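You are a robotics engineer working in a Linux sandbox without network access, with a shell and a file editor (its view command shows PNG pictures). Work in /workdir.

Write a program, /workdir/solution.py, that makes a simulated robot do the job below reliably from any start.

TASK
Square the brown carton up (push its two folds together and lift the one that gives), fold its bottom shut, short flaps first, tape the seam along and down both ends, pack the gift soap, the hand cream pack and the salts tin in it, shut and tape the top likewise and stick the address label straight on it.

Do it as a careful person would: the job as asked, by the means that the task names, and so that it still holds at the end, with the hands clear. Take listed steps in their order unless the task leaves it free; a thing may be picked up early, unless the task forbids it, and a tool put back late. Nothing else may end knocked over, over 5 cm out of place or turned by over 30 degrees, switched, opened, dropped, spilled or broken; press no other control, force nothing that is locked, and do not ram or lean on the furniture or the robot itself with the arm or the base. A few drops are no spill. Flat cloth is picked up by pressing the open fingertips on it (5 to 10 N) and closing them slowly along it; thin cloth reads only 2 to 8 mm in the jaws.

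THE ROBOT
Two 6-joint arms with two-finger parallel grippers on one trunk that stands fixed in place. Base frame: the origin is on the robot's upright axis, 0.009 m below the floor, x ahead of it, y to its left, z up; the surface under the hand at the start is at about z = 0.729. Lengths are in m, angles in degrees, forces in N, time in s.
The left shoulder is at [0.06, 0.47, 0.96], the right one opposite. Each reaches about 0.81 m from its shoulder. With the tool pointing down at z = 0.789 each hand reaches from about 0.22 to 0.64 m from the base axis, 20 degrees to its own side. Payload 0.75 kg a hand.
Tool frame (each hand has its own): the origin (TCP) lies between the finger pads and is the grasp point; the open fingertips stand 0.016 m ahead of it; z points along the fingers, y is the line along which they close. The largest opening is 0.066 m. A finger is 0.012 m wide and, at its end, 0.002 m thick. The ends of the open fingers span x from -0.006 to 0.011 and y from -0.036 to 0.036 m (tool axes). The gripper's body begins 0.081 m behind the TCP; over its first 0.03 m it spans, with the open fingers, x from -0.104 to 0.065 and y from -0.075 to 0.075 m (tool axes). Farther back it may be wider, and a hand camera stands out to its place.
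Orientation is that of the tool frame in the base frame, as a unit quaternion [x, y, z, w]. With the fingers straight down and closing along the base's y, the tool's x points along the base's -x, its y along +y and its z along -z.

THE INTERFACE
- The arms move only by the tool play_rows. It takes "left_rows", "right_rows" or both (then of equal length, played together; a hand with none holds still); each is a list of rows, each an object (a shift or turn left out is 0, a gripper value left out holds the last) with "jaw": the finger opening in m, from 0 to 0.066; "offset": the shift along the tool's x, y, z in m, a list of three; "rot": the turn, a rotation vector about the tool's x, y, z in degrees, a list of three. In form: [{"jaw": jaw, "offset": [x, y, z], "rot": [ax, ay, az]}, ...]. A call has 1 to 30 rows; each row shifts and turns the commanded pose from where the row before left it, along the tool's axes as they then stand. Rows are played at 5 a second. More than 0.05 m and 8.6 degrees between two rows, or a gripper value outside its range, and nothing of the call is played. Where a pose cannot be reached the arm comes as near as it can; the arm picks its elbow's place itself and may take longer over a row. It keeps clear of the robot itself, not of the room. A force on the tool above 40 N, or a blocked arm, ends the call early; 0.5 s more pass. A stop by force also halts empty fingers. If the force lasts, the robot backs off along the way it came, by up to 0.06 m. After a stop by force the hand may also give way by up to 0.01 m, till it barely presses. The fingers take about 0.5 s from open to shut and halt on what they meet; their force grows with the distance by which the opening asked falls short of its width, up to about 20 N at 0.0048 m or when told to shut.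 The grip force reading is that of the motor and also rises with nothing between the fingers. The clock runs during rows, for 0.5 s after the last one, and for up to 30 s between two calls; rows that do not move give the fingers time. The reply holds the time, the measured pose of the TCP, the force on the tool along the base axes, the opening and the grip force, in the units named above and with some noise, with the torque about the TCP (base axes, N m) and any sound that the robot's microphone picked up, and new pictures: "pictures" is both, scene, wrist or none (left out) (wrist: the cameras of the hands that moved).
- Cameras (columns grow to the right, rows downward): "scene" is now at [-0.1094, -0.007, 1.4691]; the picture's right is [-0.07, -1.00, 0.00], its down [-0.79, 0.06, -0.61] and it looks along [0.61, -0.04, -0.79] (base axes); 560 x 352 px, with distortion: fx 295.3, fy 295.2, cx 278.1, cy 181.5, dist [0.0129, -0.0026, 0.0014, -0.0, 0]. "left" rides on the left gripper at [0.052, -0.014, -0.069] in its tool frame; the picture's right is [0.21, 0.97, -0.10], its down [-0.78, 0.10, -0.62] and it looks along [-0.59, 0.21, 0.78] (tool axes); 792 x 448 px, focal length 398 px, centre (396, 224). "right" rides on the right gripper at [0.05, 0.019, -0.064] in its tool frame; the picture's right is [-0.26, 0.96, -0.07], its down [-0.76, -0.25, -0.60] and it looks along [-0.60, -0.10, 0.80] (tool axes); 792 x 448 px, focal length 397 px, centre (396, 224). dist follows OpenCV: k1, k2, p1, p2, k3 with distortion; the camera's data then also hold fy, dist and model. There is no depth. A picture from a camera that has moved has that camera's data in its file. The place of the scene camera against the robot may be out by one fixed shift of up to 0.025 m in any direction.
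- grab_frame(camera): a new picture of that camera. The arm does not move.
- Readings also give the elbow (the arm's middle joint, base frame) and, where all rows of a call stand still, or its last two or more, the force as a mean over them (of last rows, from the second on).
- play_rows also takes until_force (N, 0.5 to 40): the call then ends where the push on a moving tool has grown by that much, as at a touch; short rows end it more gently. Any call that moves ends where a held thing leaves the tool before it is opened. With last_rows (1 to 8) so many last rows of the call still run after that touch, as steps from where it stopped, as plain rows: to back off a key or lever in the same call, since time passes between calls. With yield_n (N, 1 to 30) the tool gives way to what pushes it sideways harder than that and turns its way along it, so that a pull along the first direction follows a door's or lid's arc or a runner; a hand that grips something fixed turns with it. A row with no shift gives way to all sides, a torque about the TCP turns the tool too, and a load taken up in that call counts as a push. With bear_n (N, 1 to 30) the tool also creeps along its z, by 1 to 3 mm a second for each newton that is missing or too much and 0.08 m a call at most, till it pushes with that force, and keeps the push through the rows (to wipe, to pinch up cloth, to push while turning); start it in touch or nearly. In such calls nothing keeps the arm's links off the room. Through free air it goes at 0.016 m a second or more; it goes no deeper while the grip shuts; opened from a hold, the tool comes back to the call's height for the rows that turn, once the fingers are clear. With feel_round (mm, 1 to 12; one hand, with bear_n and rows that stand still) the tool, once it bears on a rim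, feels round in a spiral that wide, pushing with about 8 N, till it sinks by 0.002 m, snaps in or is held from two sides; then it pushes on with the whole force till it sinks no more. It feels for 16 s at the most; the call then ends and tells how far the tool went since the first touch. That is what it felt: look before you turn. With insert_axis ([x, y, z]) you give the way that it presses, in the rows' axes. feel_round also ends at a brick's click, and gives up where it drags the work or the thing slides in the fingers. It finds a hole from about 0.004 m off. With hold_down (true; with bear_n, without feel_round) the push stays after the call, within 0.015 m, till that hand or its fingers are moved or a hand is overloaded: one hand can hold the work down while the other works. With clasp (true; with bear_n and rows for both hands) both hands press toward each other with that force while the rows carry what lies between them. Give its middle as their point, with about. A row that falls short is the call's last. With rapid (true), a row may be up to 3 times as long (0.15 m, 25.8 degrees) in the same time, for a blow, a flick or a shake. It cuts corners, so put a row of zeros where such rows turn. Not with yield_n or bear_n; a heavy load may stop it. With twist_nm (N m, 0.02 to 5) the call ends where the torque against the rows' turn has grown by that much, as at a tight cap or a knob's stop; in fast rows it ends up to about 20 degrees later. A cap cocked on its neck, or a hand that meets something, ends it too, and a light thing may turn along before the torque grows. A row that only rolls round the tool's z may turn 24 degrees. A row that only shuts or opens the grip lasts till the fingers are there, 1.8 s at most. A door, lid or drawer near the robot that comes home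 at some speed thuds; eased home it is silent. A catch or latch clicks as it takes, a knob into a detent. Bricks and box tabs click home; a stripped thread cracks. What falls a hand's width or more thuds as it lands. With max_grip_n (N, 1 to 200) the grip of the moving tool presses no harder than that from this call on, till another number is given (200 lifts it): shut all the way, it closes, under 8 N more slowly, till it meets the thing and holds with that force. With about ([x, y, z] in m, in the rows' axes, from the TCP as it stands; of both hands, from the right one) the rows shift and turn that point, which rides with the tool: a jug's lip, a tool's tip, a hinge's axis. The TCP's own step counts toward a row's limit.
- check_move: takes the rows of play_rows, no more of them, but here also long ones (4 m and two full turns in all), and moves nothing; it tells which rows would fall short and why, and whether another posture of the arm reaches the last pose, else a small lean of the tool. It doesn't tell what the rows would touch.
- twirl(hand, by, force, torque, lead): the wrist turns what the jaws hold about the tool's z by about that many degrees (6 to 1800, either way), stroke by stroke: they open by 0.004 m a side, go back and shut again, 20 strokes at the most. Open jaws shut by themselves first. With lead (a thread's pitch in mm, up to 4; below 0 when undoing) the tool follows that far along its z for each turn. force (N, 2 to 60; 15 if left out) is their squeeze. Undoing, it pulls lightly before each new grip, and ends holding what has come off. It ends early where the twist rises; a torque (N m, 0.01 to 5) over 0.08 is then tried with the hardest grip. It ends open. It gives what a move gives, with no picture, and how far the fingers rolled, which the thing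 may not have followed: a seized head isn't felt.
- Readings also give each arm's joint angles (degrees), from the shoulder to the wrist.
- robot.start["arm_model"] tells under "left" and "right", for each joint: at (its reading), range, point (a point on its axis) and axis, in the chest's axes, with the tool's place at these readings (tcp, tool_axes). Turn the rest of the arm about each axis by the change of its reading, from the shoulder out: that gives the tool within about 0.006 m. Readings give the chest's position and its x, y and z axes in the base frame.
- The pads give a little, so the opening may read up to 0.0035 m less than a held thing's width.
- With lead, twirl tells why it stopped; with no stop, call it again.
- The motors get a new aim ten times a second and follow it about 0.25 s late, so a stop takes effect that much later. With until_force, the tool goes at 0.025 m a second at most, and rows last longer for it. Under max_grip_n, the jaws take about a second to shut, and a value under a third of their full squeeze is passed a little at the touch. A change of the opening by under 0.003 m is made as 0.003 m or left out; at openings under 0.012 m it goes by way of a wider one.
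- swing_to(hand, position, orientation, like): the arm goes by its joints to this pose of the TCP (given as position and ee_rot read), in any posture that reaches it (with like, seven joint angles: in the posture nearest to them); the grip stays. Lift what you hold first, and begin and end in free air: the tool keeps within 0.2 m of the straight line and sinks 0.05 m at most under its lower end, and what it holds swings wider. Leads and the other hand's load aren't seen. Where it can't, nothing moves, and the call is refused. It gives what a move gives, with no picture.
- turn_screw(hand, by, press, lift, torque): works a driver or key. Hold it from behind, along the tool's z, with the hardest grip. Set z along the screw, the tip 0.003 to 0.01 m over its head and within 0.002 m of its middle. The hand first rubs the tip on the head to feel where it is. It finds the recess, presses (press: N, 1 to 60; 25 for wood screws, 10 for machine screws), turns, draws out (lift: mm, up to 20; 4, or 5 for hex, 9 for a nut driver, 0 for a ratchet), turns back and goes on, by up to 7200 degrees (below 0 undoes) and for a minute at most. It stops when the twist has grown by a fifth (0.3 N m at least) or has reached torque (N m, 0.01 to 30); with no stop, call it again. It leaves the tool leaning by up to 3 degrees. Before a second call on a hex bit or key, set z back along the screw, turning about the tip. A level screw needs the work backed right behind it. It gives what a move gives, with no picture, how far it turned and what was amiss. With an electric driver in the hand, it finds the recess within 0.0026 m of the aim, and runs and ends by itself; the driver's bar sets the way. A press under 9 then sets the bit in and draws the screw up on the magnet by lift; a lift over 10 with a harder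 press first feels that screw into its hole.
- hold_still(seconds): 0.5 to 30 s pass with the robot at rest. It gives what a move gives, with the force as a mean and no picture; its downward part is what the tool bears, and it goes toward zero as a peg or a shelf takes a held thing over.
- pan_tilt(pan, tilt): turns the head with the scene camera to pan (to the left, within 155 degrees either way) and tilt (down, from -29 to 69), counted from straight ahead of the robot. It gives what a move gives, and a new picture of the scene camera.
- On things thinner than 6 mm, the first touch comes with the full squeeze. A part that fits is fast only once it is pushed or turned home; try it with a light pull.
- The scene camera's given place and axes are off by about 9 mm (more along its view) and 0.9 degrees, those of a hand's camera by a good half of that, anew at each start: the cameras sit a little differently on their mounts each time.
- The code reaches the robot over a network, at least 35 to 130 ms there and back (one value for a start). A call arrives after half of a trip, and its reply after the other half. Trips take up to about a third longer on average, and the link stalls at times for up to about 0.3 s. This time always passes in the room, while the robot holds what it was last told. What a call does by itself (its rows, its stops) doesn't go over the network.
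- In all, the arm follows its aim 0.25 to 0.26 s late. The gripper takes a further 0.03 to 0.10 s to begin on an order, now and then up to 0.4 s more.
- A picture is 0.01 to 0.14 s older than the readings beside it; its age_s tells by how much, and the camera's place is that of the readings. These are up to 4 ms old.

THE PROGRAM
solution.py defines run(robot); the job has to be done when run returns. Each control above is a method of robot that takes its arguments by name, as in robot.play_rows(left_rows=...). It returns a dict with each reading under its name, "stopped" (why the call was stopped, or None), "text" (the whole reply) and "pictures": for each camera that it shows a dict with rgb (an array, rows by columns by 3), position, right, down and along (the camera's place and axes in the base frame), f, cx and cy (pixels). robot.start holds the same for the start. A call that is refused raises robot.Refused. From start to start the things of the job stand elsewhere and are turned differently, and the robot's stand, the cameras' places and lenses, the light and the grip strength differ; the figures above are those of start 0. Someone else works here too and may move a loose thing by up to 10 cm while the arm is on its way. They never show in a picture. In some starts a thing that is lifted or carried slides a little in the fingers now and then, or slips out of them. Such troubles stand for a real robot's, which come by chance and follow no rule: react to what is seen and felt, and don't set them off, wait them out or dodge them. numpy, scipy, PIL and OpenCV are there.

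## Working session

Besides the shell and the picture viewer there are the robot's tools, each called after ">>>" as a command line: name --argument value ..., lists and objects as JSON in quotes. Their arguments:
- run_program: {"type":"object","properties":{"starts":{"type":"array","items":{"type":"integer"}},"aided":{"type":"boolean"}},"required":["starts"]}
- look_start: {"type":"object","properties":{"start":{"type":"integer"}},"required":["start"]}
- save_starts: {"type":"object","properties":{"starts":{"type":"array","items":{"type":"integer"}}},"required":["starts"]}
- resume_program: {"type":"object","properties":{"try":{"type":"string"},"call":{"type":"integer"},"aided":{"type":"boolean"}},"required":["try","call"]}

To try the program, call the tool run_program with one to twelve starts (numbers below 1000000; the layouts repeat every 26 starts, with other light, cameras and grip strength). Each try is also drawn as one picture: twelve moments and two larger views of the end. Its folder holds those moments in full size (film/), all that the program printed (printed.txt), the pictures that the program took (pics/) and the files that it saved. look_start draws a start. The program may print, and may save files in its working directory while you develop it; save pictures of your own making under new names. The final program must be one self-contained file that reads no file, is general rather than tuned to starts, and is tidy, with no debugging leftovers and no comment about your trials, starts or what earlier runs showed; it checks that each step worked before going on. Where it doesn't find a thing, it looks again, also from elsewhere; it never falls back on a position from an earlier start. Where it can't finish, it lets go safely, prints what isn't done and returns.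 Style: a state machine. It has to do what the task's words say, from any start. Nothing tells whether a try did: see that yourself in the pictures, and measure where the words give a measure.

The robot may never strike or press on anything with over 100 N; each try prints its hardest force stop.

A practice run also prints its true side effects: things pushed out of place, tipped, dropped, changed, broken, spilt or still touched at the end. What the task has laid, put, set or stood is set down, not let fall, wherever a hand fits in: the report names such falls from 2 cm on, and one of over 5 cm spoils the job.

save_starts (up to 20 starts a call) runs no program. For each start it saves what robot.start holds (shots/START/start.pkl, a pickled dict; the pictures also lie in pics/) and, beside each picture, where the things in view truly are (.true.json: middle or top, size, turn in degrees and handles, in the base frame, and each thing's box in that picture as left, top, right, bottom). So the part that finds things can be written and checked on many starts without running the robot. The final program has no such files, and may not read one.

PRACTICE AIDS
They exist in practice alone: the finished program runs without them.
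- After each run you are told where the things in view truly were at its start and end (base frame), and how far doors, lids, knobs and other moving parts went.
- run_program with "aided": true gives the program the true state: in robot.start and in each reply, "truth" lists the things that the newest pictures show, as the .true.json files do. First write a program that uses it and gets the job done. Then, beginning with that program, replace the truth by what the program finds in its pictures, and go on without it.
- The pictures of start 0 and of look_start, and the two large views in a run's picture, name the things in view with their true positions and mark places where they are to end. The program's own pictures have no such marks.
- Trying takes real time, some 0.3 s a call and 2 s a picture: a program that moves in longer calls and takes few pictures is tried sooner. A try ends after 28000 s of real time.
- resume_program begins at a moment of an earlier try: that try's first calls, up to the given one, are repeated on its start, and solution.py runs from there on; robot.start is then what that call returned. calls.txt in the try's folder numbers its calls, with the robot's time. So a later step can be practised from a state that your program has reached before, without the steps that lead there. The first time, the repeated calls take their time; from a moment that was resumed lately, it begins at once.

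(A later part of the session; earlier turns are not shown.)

```bash
cd /workdir && ls && wc -l dev/*.py tmp/*.py && cat dev/kin.py dev/motion.py
```

```text
__pycache__
dev
dry.py
lg
mk.py
pics
rec.py
runs
shots
show.py
solution.py
start0
tmp
   89 dev/devtools.py
  108 dev/kin.py
  122 dev/look.py
  155 dev/motion.py
   30 dev/x.py
   25 dev/x1.py
   43 dev/x2.py
   17 dev/x3.py
   33 dev/x_flip.py
   33 dev/x_stroke.py
   39 tmp/ba.py
   27 tmp/fit.py
   24 tmp/k.py
   32 tmp/k2.py
   24 tmp/k3.py
   25 tmp/k4.py
   16 tmp/k5.py
    8 tmp/k6.py
   19 tmp/r.py
   47 tmp/sfm.py
   16 tmp/tab.py
    5 tmp/tab2.py
  937 total
import math
import re
import numpy as np
import cv2
from scipy.spatial.transform import Rotation as Rot

EX, EY, EZ = np.eye(3)
SIDE = {"left": 1.0, "right": -1.0}
UPPER_ARM, UPPER_BEND, FOREARM, HAND = math.hypot(0.3, 0.06), math.atan2(0.06, 0.3), 0.3, 0.2
JOINT_RANGE = np.array([[-175, 175], [-104, 70], [2, 178], [-175, 175], [-105, 126], [-175, 175]], float)


def vec(*a):
    return np.array(a, float)


def unit(v):
    return np.asarray(v, float) / np.linalg.norm(v)


def turn(axis, degrees):
    return Rot.from_rotvec(unit(axis) * math.radians(degrees)).as_matrix()


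def pose(p=(0, 0, 0), R=np.eye(3)):
    T = np.eye(4)
    T[:3, :3], T[:3, 3] = R, p
    return T


def inverse(T):
    return pose(-T[:3, :3].T @ T[:3, 3], T[:3, :3].T)


def apply(T, points):
    return np.asarray(points, float) @ T[:3, :3].T + T[:3, 3]


def shifted(T, d):
    return pose(T[:3, 3] + d, T[:3, :3])


def rotvec(R):
    return np.degrees(Rot.from_matrix(R).as_rotvec())


def tool_axes(fingers, closing):
    """Tool orientation from the way the fingers point and the line they close along."""
    z = unit(fingers)
    y = unit(np.asarray(closing, float) - z * np.dot(closing, z))
    return np.column_stack([np.cross(y, z), y, z])


def between(A, B, t):
    R = A[:3, :3] @ Rot.from_rotvec(np.radians(rotvec(A[:3, :3].T @ B[:3, :3])) * t).as_matrix()
    return pose(A[:3, 3] + t * (B[:3, 3] - A[:3, 3]), R)


def wrap(degrees, period=360.0):
    return (degrees + period / 2) % period - period / 2


def shoulder(hand):
    return vec(0.06, 0.47 * SIDE[hand], 0.9602)


def forward(hand, q):
    """Tool pose for six joint angles."""
    s = -SIDE[hand]
    waist = turn(EZ, s * q[0])
    elbow = shoulder(hand) + waist @ turn(EY, q[1]) @ vec(0.06, 0, 0.3)
    fore = waist @ turn(EY, q[1] + q[2])
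    R = fore @ turn(EZ, s * q[3]) @ turn(EY, q[4]) @ turn(EZ, s * q[5])
    return pose(elbow + fore[:, 2] * FOREARM + R[:, 2] * HAND, R)


def postures(hand, T):
    """Both wrist solutions (elbow up) for a tool pose; none where it is out of reach."""
    s = -SIDE[hand]
    w = T[:3, 3] - T[:3, 2] * HAND - shoulder(hand)
    d = np.linalg.norm(w)
    if d > UPPER_ARM + FOREARM - 0.003:
        return []
    azimuth = math.degrees(math.atan2(w[1], w[0]))
    lean = math.atan2(math.hypot(w[0], w[1]), w[2])
    upper = lean - math.acos((UPPER_ARM ** 2 + d * d - FOREARM ** 2) / (2 * UPPER_ARM * d))
    fore = lean + math.acos((FOREARM ** 2 + d * d - UPPER_ARM ** 2) / (2 * FOREARM * d))
    q1, q2 = math.degrees(upper - UPPER_BEND), math.degrees(fore - upper + UPPER_BEND)
    M = (turn(EZ, azimuth) @ turn(EY, q1 + q2)).T @ T[:3, :3]
    bend = math.degrees(math.acos(np.clip(M[2, 2], -1, 1)))
    a, b = math.degrees(math.atan2(M[1, 2], M[0, 2])), math.degrees(math.atan2(M[2, 1], -M[2, 0]))
    return [vec(s * azimuth, q1, q2, s * a, bend, s * b),
            vec(s * azimuth, q1, q2, s * wrap(a + 180), -bend, s * wrap(b + 180))]


def joint_margin(q):
    return min((q - JOINT_RANGE[:, 0]).min(), (JOINT_RANGE[:, 1] - q).min())


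def within_reach(hand, T, point=(0, 0, 0.016), reach=0.59):
    """The pose, leant about a point of the tool toward the shoulder as far as the arm needs it."""
    p = apply(T, point)
    for _ in range(90):
        wrist = T[:3, 3] - HAND * T[:3, 2]
        if np.linalg.norm(wrist - shoulder(hand)) < reach:
            break
        T = pose(p, turn(np.cross(wrist - p, shoulder(hand) - p), 1)) @ shifted(T, -p)
    return T


class Trouble(Exception):
    pass


JOINT_DRAG = vec(0.12, 0.55, 0.35, 0.15, 0.26, 0.22)
JOINT_GIVE = vec(0.75, 0.2, 0.25, 1.5, 0.7, 5.0)


def jacobian(hand, q):
    """Tool speed and spin for each joint's turn (per radian)."""
    s = -SIDE[hand]
    waist = turn(EZ, s * q[0])
    fore = waist @ turn(EY, q[1] + q[2])
    T = forward(hand, q)
    elbow = shoulder(hand) + waist @ turn(EY, q[1]) @ vec(0.06, 0, 0.3)
    wrist = T[:3, 3] - HAND * T[:3, 2]
    axes = np.array([s * EZ, waist[:, 1], waist[:, 1], s * fore[:, 2], (fore @ turn(EZ, s * q[3]))[:, 1], T[:3, 2]])
    arms = T[:3, 3] - np.array([shoulder(hand), shoulder(hand), elbow, wrist, wrist, wrist])
    return np.vstack([np.cross(axes, arms).T, axes.T])


def joint_sag(hand, q, push):
    """How far each joint gives under the arm's weight and the tool's push (force and torque)."""
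    def heights(q):
        T = forward(hand, q)
        return vec((turn(EY, q[1]) @ vec(0.06, 0, 0.3))[2], T[2, 3] - HAND * T[2, 2], 0.1 * T[2, 2])
    levers = np.array([heights(q + d) - heights(q) for d in np.eye(6) * 0.01]) / math.radians(0.01)
    return -(levers @ vec(0.7, 1.5, 1)) * vec(0, 1.36, 0.9, 5, 2.5, 0) - JOINT_GIVE * (push @ jacobian(hand, q))


def nearest_posture(hand, T, q):
    options = [p for p in postures(hand, T) if joint_margin(p) > 0]
    if not options:
        raise Trouble(f"the {hand} arm cannot reach {np.round(T[:3, 3], 3)}")
    return min(options, key=lambda p: np.abs(p - q).sum())


class Arms:
    """Plays absolute tool poses as rows, leading each joint by its friction and sag."""

    def __init__(self, robot):
        self.robot = robot
        self.reading = robot.start
        self.aim = {h: self.measured(h) for h in SIDE}
        self.command = dict(self.aim)
        self.drag = {h: np.zeros(6) for h in SIDE}
        self.load = {h: np.zeros(6) for h in SIDE}
        self.jaw = {h: self.opening(h) for h in SIDE}

    def measured(self, hand):
        r = self.reading
        return pose(r[hand + "_position"], Rot.from_quat(r[hand + "_ee_rot"]).as_matrix())

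    def joints(self, hand):
        return np.delete(np.array(self.reading[hand + "_joint angles"], float), 2)

    def force(self, hand):
        return np.array(self.reading[hand + "_contact_force"], float)

    def opening(self, hand):
        return self.reading[hand + "_opening"]

    def note(self, reply):
        self.reading = {**self.reading, **reply}
        DEV.record(self, reply)
        return reply

    def swing(self, hand, T, like=None):
        q = nearest_posture(hand, T, vec(0, 0, 90, 0, 120, 0) if like is None else like)
        q = q - joint_sag(hand, q, self.load[hand])
        C = forward(hand, q)
        reply = self.robot.swing_to(hand=hand, position=C[:3, 3].tolist(),
                                    orientation=Rot.from_matrix(C[:3, :3]).as_quat().tolist(),
                                    like=np.insert(q, 2, 0).tolist())
        self.aim[hand], self.command[hand], self.drag[hand] = T, C, np.zeros(6)
        return self.note(reply)

    def _commands(self, hand, path, push):
        q = self.joints(hand)
        if postures(hand, self.aim[hand]):
            q = min(postures(hand, self.aim[hand]), key=lambda p: np.abs(p - q).sum())
        out = []
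        pushes = np.linspace(self.load[hand], self.load[hand] if push is None else np.r_[push, np.zeros(3)][:6], len(path) + 1)
        for T, self.load[hand] in zip(path, pushes[1:]):
            before, q = q, nearest_posture(hand, T, q)
            if np.abs(q - before).max() > 45:
                DEV.log("JUMP", hand, before, q)
            self.drag[hand] = np.clip(self.drag[hand] + 4 * (q - before), -JOINT_DRAG, JOINT_DRAG)
            out.append(forward(hand, q + self.drag[hand] - joint_sag(hand, q, self.load[hand])))
        return out

    def play(self, paths, jaws=None, push=None, **options):
        """paths: hand -> poses, one for each row."""
        count = max(len(p) for p in paths.values())
        paths = {h: list(p) + [p[-1]] * (count - len(p)) for h, p in paths.items()}
        commands = {h: [self.command[h]] + self._commands(h, p, (push or {}).get(h)) for h, p in paths.items()}
        for first in range(0, count, 30):
            last = min(count, first + 30)
            rows = {}
            for hand, C in commands.items():
                steps = [inverse(C[i]) @ C[i + 1] for i in range(first, last)]
                rows[hand + "_rows"] = [{"offset": s[:3, 3].tolist(), "rot": rotvec(s[:3, :3]).tolist()} for s in steps]
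                if jaws and hand in jaws and first == 0:
                    rows[hand + "_rows"][0]["jaw"] = self.jaw[hand] = float(jaws[hand])
            reply = self.robot.play_rows(**rows, **options)
            self.reading = {**self.reading, **reply}
            stop = reply["stopped"] or ""
            for hand, C in commands.items():
                self.aim[hand], self.command[hand] = paths[hand][last - 1], C[last]
                if stop:
                    q = self.joints(hand)
                    self.aim[hand] = self.measured(hand)
                    self.drag[hand], self.load[hand] = np.zeros(6), np.zeros(6)
                    self.command[hand] = forward(hand, q - joint_sag(hand, q, self.load[hand]))
                    if "row's line" in stop:
                        i = first + int(re.search(r"row (\d+)", stop).group(1))
                        d = C[i][:3, 3] - C[i - 1][:3, 3]
                        t = (self.command[hand][:3, 3] - C[i][:3, 3]) @ d / max(d @ d, 1e-12)
                        self.command[hand] = shifted(C[i], t * d)
                        self.aim[hand][:3, :3] = paths[hand][i - 1][:3, :3]
            self.note(reply)
            if stop:
                DEV.log("stopped:", stop[8:70])
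                break
        return reply

    def move(self, goals, speed=0.15, spin=35.0, jaws=None, **options):
        """goals: hand -> a pose or a list of way poses, passed in step with the other hand."""
        goals = {h: [g] if isinstance(g, np.ndarray) else list(g) for h, g in goals.items()}
        at = {h: self.aim[h] for h in goals}
        paths = {h: [] for h in goals}
        for k in range(max(len(g) for g in goals.values())):
            to = {h: g[min(k, len(g) - 1)] for h, g in goals.items()}
            count = 1
            for h in goals:
                step = inverse(at[h]) @ to[h]
                count = max(count, math.ceil(np.linalg.norm(step[:3, 3]) * 5 / speed - 1e-6),
                            math.ceil(np.linalg.norm(rotvec(step[:3, :3])) * 5 / spin - 1e-6))
            for h in goals:
                paths[h] += [between(at[h], to[h], (i + 1) / count) for i in range(count)]
            at = to
        return self.play(paths, jaws, **options)

    def glide(self, hand, T, like=None, pace=5.0, **options):
        """Goes to a pose by the joints, in the posture nearest to like."""
        q = nearest_posture(hand, self.aim[hand], self.joints(hand))
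        goal = nearest_posture(hand, T, vec(0, 0, 90, 0, 120, 0) if like is None else like)
        count = math.ceil(np.linalg.norm(goal - q) / pace) + 1
        return self.play({hand: [forward(hand, p) for p in np.linspace(q, goal, count + 1)[1:]]}, **options)

    def grip(self, hand, width, rows=1, **options):
        self.jaw[hand] = width
        return self.note(self.robot.play_rows(**{hand + "_rows": [{"jaw": float(width)}] * rows}, **options))
```

```bash
cd /workdir && cat dev/devtools.py dev/look.py mk.py && cat dev/x_flip.py
```

```text
import pickle, os, traceback


class Dev:
    def __init__(self):
        self.rec = []
        self.lines = []
        self.pics = []
        self.calls = 0
        self.truth = {}
        self.arms = None

    def wrap(self, robot):
        dev = self

        class W:
            Refused = robot.Refused
            start = robot.start

            def __getattr__(self, name):
                def call(**kw):
                    dev.calls += 1
                    try:
                        r = getattr(robot, name)(**kw)
                    except robot.Refused as e:
                        dev.log("REFUSED", name, e)
                        raise
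                    dev.last = (name, {k: v for k, v in kw.items() if not k.endswith("_rows")})
                    dev.seen(r)
                    for k in r:
                        if not k.startswith(("left", "right", "chest", "head", "time", "text", "truth", "pictures", "stop", "taken")) or "short" in k:
                            dev.log("NOTE", k, r[k])
                    return r
                return call
        self.robot = W()
        self.seen(robot.start)
        return self.robot

    def seen(self, r):
        self.fresh = {t["name"]: t for t in r.get("truth") or []}
        self.truth.update(self.fresh)
        for cam, p in (r.get("pictures") or {}).items():
            rd = self.arms.reading if self.arms else r
            rd = {**rd, **r}
            self.pics.append(dict(call=self.calls, cam=cam, tag="", truth=self.fresh,
                                  reading={k: v for k, v in rd.items() if k not in ("pictures", "truth", "text", "arm_model")},
                                  png=cv2.imencode(".png", p["rgb"][:, :, ::-1])[1],
                                  pic={k: v for k, v in p.items() if k != "rgb"}))

    def record(self, arms, reply):
        self.arms = arms
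        self.rec.append(dict(call=self.calls, what=self.last, aim={h: T.copy() for h, T in arms.aim.items()}, command=dict(arms.command), drag=dict(arms.drag), load=dict(arms.load), jaw=dict(arms.jaw),
                             reply={k: v for k, v in reply.items() if k != "pictures"}))

    def log(self, *a):
        with np.printoptions(precision=4, suppress=True, linewidth=200):
            self.lines.append("[%d] " % self.calls + " ".join(("%.4f" % x if isinstance(x, float) else str(x)) for x in a))

    def snap(self, cam, tag=""):
        r = self.robot.grab_frame(camera=cam)
        self.pics[-1]["tag"] = tag
        return r["pictures"][cam]

    def state(self, tag, hands=("left", "right")):
        a = self.arms
        for h in hands:
            M = a.measured(h)
            f = lambda v, n=0: ",".join("%.*f" % (n, x) for x in v)
            self.log(tag, h[0], "p", f(M[:3, 3] * 1000), "e", f((M[:3, 3] - a.aim[h][:3, 3]) * 1000),
                     "r", f(rotvec(M[:3, :3] @ a.aim[h][:3, :3].T)), "F", f(a.force(h)), "j%.1f" % (a.opening(h) * 1000))

    def save(self):
        pickle.dump(dict(rec=self.rec, pics=self.pics, truth0=getattr(self, "truth0", {}), marks=getattr(self, "marks", {})), open("dev.pkl", "wb"))
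        open("log.txt", "w").write("\n".join(self.lines) + "\n")


DEV = Dev()


def run(robot):
    robot = DEV.wrap(robot)
    try:
        experiment(robot)
    except Exception:
        DEV.log(traceback.format_exc())
        print(traceback.format_exc()[-600:])
    DEV.save()


def cam_in_tool(robot, hand):
    p = robot.start["pictures"].get(hand) or robot.grab_frame(camera=hand)["pictures"][hand]
    r = robot.start
    T = pose(r[hand + "_position"], Rot.from_quat(r[hand + "_ee_rot"]).as_matrix())
    return inverse(T) @ pose(p["position"], np.column_stack([p["right"], p["down"], p["along"]]))


def view_pose(C, hand, target, direction, dist, rolls=range(-180, 180, 15)):
    ray = unit(C[:3, :3] @ vec(0, -0.25, 1))
    A = tool_axes(ray, EY)
    best = None
    for roll in rolls:
        d = unit(direction)
        B = turn(d, roll) @ tool_axes(d, np.cross(EZ, d) if abs(d[2]) < 0.99 else EY)
        R = B @ A.T
        T = pose(np.asarray(target) - d * dist - R @ C[:3, 3], R)
        qs = postures(hand, T)
        if not qs or joint_margin(qs[0]) < 3:
            continue
        low = apply(T, [[0, .036, .016], [0, -.036, .016], [-.104, 0, -.09], [.065, 0, -.09], [0, .075, -.09], [0, -.075, -.09]])[:, 2].min()
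        score = min(low, 0.82) - 1e-5 * abs(qs[0][5])
        if best is None or score > best[0]:
            best = score, T
    return best


def tr(name):
    return DEV.truth.get(name) or DEV.truth.get("brown carton " + name)


def angles(tag=""):
    f = DEV.fresh
    DEV.log(tag, " ".join("%s=%.1f" % ("".join(w[0] for w in k.split()[2:4]), v["now"]) for k, v in sorted(f.items()) if "now" in v and (v["now"] or "wall" in k)),
            *[(v["centre"], v["yaw"], v["tilt"]) for k, v in f.items() if k == "brown carton"])


def tip(p, R, off=(0, 0, 0.016)):
    return pose(p - R @ np.asarray(off, float), R)


def lean(u, deg):
    return -EZ * math.cos(math.radians(deg)) + u * math.sin(math.radians(deg))


def dev_arms(robot):
    if RESUME:
        robot.start = {**RESUME["arms"]["reading"], **robot.start}
    A = Arms(robot); DEV.arms = A
    if RESUME:
        DEV.calls = RESUME["call"]; DEV.truth = {**RESUME["truth"], **DEV.truth}; DEV.truth0 = dict(DEV.truth); DEV.marks = {0: RESUME["mark"]}
        for k, v in RESUME["arms"].items():
            if k != "reading":
                setattr(A, k, v)
    return A


def gun(tag=""):
    g = DEV.fresh.get("red tape gun")
    DEV.log(tag, "gun", *([g["centre"], g["yaw"], g["tilt"], g["handles"], g["foot_top_z"]] if g else []))


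GRASP = pose((-0.036, -0.018, -0.006), tool_axes(lean(EX, 40), EY))
ROLLER = vec(0.141, -0.050, 0)


def gun_pose(p, t, th):
    x = lean(-t, th); z = np.cross(EZ, t)
    return tip(p, np.column_stack([x, np.cross(z, x), z]), ROLLER)


def true_gun(A):
    g = DEV.fresh.get("red tape gun")
    if not g:
        return None
    G = A.measured("right") @ inverse(GRASP)
    a = unit(G[:3, :3] @ vec(-0.094, -0.018, 0)); b = unit(np.array(g["handles"][0]) - g["centre"])
    return pose(g["centre"], Rot.from_rotvec(np.cross(a, b)).as_matrix() @ G[:3, :3])


def roller(A, tag=""):
    G = true_gun(A); N = A.measured("right") @ inverse(GRASP)
    f = lambda v, n=0: ",".join("%.*f" % (n, x) for x in v)
    DEV.log(tag, "aim", f(apply(A.aim["right"] @ inverse(GRASP), ROLLER) * 1000), "read", f(apply(N, ROLLER) * 1000), *(["true", f(apply(G, ROLLER) * 1000), "rot", f(rotvec(G[:3, :3] @ N[:3, :3].T))] if G is not None else []), "F", f(A.force("right")), "j%.1f" % (A.opening("right") * 1000))
    return None if G is None else apply(G, ROLLER)


def carton():
    """x along the seam (toward the left wall), z toward the top flaps, origin in the middle"""
    f = DEV.truth
    g = lambda n: np.array(tr(n)["centre"])
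    c = (g("brown carton") + g("back wall")) / 2
    z = -unit(tr("left wall")["axis"]); x = g("left wall") - g("right wall"); x = unit(x - z * (x @ z))
    return pose(c, np.column_stack([x, np.cross(z, x), z]))


def clasp_pose(K, point, normal, closing, beta, gap=0.0):
    R = turn(closing, beta) @ tool_axes(-np.asarray(normal, float), closing)
    return K @ tip(point + normal * (gap + 0.007 * abs(math.sin(math.radians(beta)))), R, (0.001, 0, 0.016))


FLAP = {"near": "right bottom flap", "far": "left bottom flap", "L": "front bottom flap", "R": "back bottom flap"}


def hinge(name):
    K = carton(); p = np.array(tr(FLAP[name])["pivot"]); a = np.array(tr(FLAP[name])["axis"])
    i = unit(np.cross(a, EZ)); i = i * np.sign(i @ (K[:3, 3] - p))
    return p, i


def fp(h, H, r, z, f=1, ln=28, s=0.0, w=0.033):
    p, i = H
    off = (0, f * SIDE[h] * w, 0.016)
    return within_reach(h, tip(p + r * i + z * EZ + s * np.cross(i, EZ), tool_axes(lean(i, ln), -SIDE[h] * i), off), off)


def st(tag, snap=True):
    if snap:
        DEV.snap("scene", tag)
    K = carton()
    DEV.log(tag, " ".join("%s=%.0f%s" % (k, tr(v)["now"], "" if "brown carton " + v in DEV.fresh else "?") for k, v in FLAP.items()), "wall=%.0f" % tr("left wall")["now"], np.round(K[:3, 3] * 1000), "yaw", tr("brown carton")["yaw"], "tilt", tr("brown carton")["tilt"])
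#!/usr/bin/env python3
"""mk.py [-r RUN CALL] files...: builds solution.py from library parts (+ the remembered state for a resume)"""
import sys, pickle, base64, zlib, py_compile, show
a = sys.argv[1:]; extra = 'RESUME = None\n'
if a[0] == '-r':
    d = pickle.load(open(show.rundir(a[1]) + '/dev.pkl', 'rb')); call = int(a[2])
    r = [r for r in d['rec'] if r['call'] <= call][-1]
    st = {k: r[k] for k in ('aim', 'command', 'drag', 'load', 'jaw')}; st['reading'] = {k: v for k, v in r['reply'].items() if k not in ('truth', 'text')}
    marks = {c: m for c, m in d['marks'].items() if c <= call}
    truth = dict(d.get('truth0', {}))
    for c, t in sorted([(p['call'], p['truth']) for p in d['pics']] + [(x['call'], {t['name']: t for t in x['reply'].get('truth') or []}) for x in d['rec']], key=lambda x: x[0]):
        if c <= call: truth.update(t)
    blob = dict(truth=truth, arms=st, call=call, mark=marks[max(marks)] if marks else None)
    extra = 'import base64, zlib\nRESUME = pickle.loads(zlib.decompress(base64.b64decode(%r)))\n' % base64.b64encode(zlib.compress(pickle.dumps(blob)))
    a = a[3:]
s = ''.join(open('/workdir/dev/' + f + '.py').read() for f in ['kin', 'motion', 'devtools']) + extra + ''.join(open('/workdir/dev/' + f + '.py').read() for f in ['look'] + a)
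open('/workdir/solution.py', 'w').write(s); py_compile.compile('/workdir/solution.py', doraise=True)
if '-r' in sys.argv:
    import dry; dry.main(sys.argv[2], int(sys.argv[3]))


def experiment(robot):
    global GRASP
    A = dev_arms(robot)
    c, u, t, GRASP = RESUME["mark"]
    A.move({"left": shifted(A.aim["left"], 0.06 * EZ + 0.05 * u)}, speed=0.06, push={"left": 0 * EZ})
    A.move({"right": gun_pose(vec(0.45, -0.2, 0.95), t, 15) @ GRASP}, speed=0.1)
    T = pose([0.431, -0.274, 0.764], turn(EZ, 9)) @ pose((-0.036, -0.018, -0.006), tool_axes(lean(EX, 38), -EY))
    A.glide("right", shifted(T, 0.15 * EZ))
    A.move({"right": shifted(T, 0.04 * EZ)}, speed=0.06)
    A.move({"right": T}, speed=0.03, push={"right": 0 * EZ}); A.grip("right", 0.066, 2)
    A.move({"right": shifted(T, 0.15 * EZ)}, speed=0.06); st("back"); gun()
    K = carton(); c = K[:3, 3] - 0.015 * EZ
    def hold(h, gap, z, dip, roll):
        n = SIDE[h] * u
        R = turn(np.cross(-n, -EZ), dip) @ turn(u, roll) @ tool_axes(-n, SIDE[h] * t)
        return tip(c + z * EZ + n * (0.079 + gap + 0.007 * math.sin(math.radians(dip))), R)
    DEV.marks = {DEV.calls: (c, u, t)}
    both = lambda gap, z, dl, dr, roll, d=0: {"left": shifted(hold("left", gap, z, dl, roll), d * EX), "right": shifted(hold("right", gap, z, dr, 180), d * EX)}
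    A.glide("left", both(0.04, 0.1, 30, 30, 0)["left"])
    A.glide("right", both(0.04, 0.1, 30, 30, 0)["right"], like=vec(50, 0, 140, 0, -30, 0))
    A.move(both(0.02, 0, 25, 30, 0), speed=0.08, jaws={"left": 0.066, "right": 0.0}); st("beside")
    A.move(both(-0.002, 0, 25, 30, 0), speed=0.03)
    A.play({h: [A.aim[h]] * 6 for h in SIDE}, push={h: -SIDE[h] * 11 * u for h in SIDE}); st("clasp"); DEV.state("")
    A.move(both(-0.002, 0.075, 0, 30, 0, 0.03), speed=0.05); st("lift"); DEV.state("")
    for r in (-45, -90, -135, -180):
        A.move(both(-0.002, 0.075, 0, 30, r, 0.03), spin=30); st("roll%d" % r)
    DEV.state("")
    A.move(both(-0.002, 0.0, 40, 40, -180, 0.03), speed=0.05); st("low")
    A.move(both(-0.002, -0.047, 45, 45, -180, 0.03), speed=0.03); st("down"); DEV.state("")
    A.play({h: [A.aim[h]] * 5 for h in SIDE}, push={h: 0 * u for h in SIDE})
    A.move(both(0.02, -0.03, 45, 45, -180, 0.03), speed=0.03); st("free")
```

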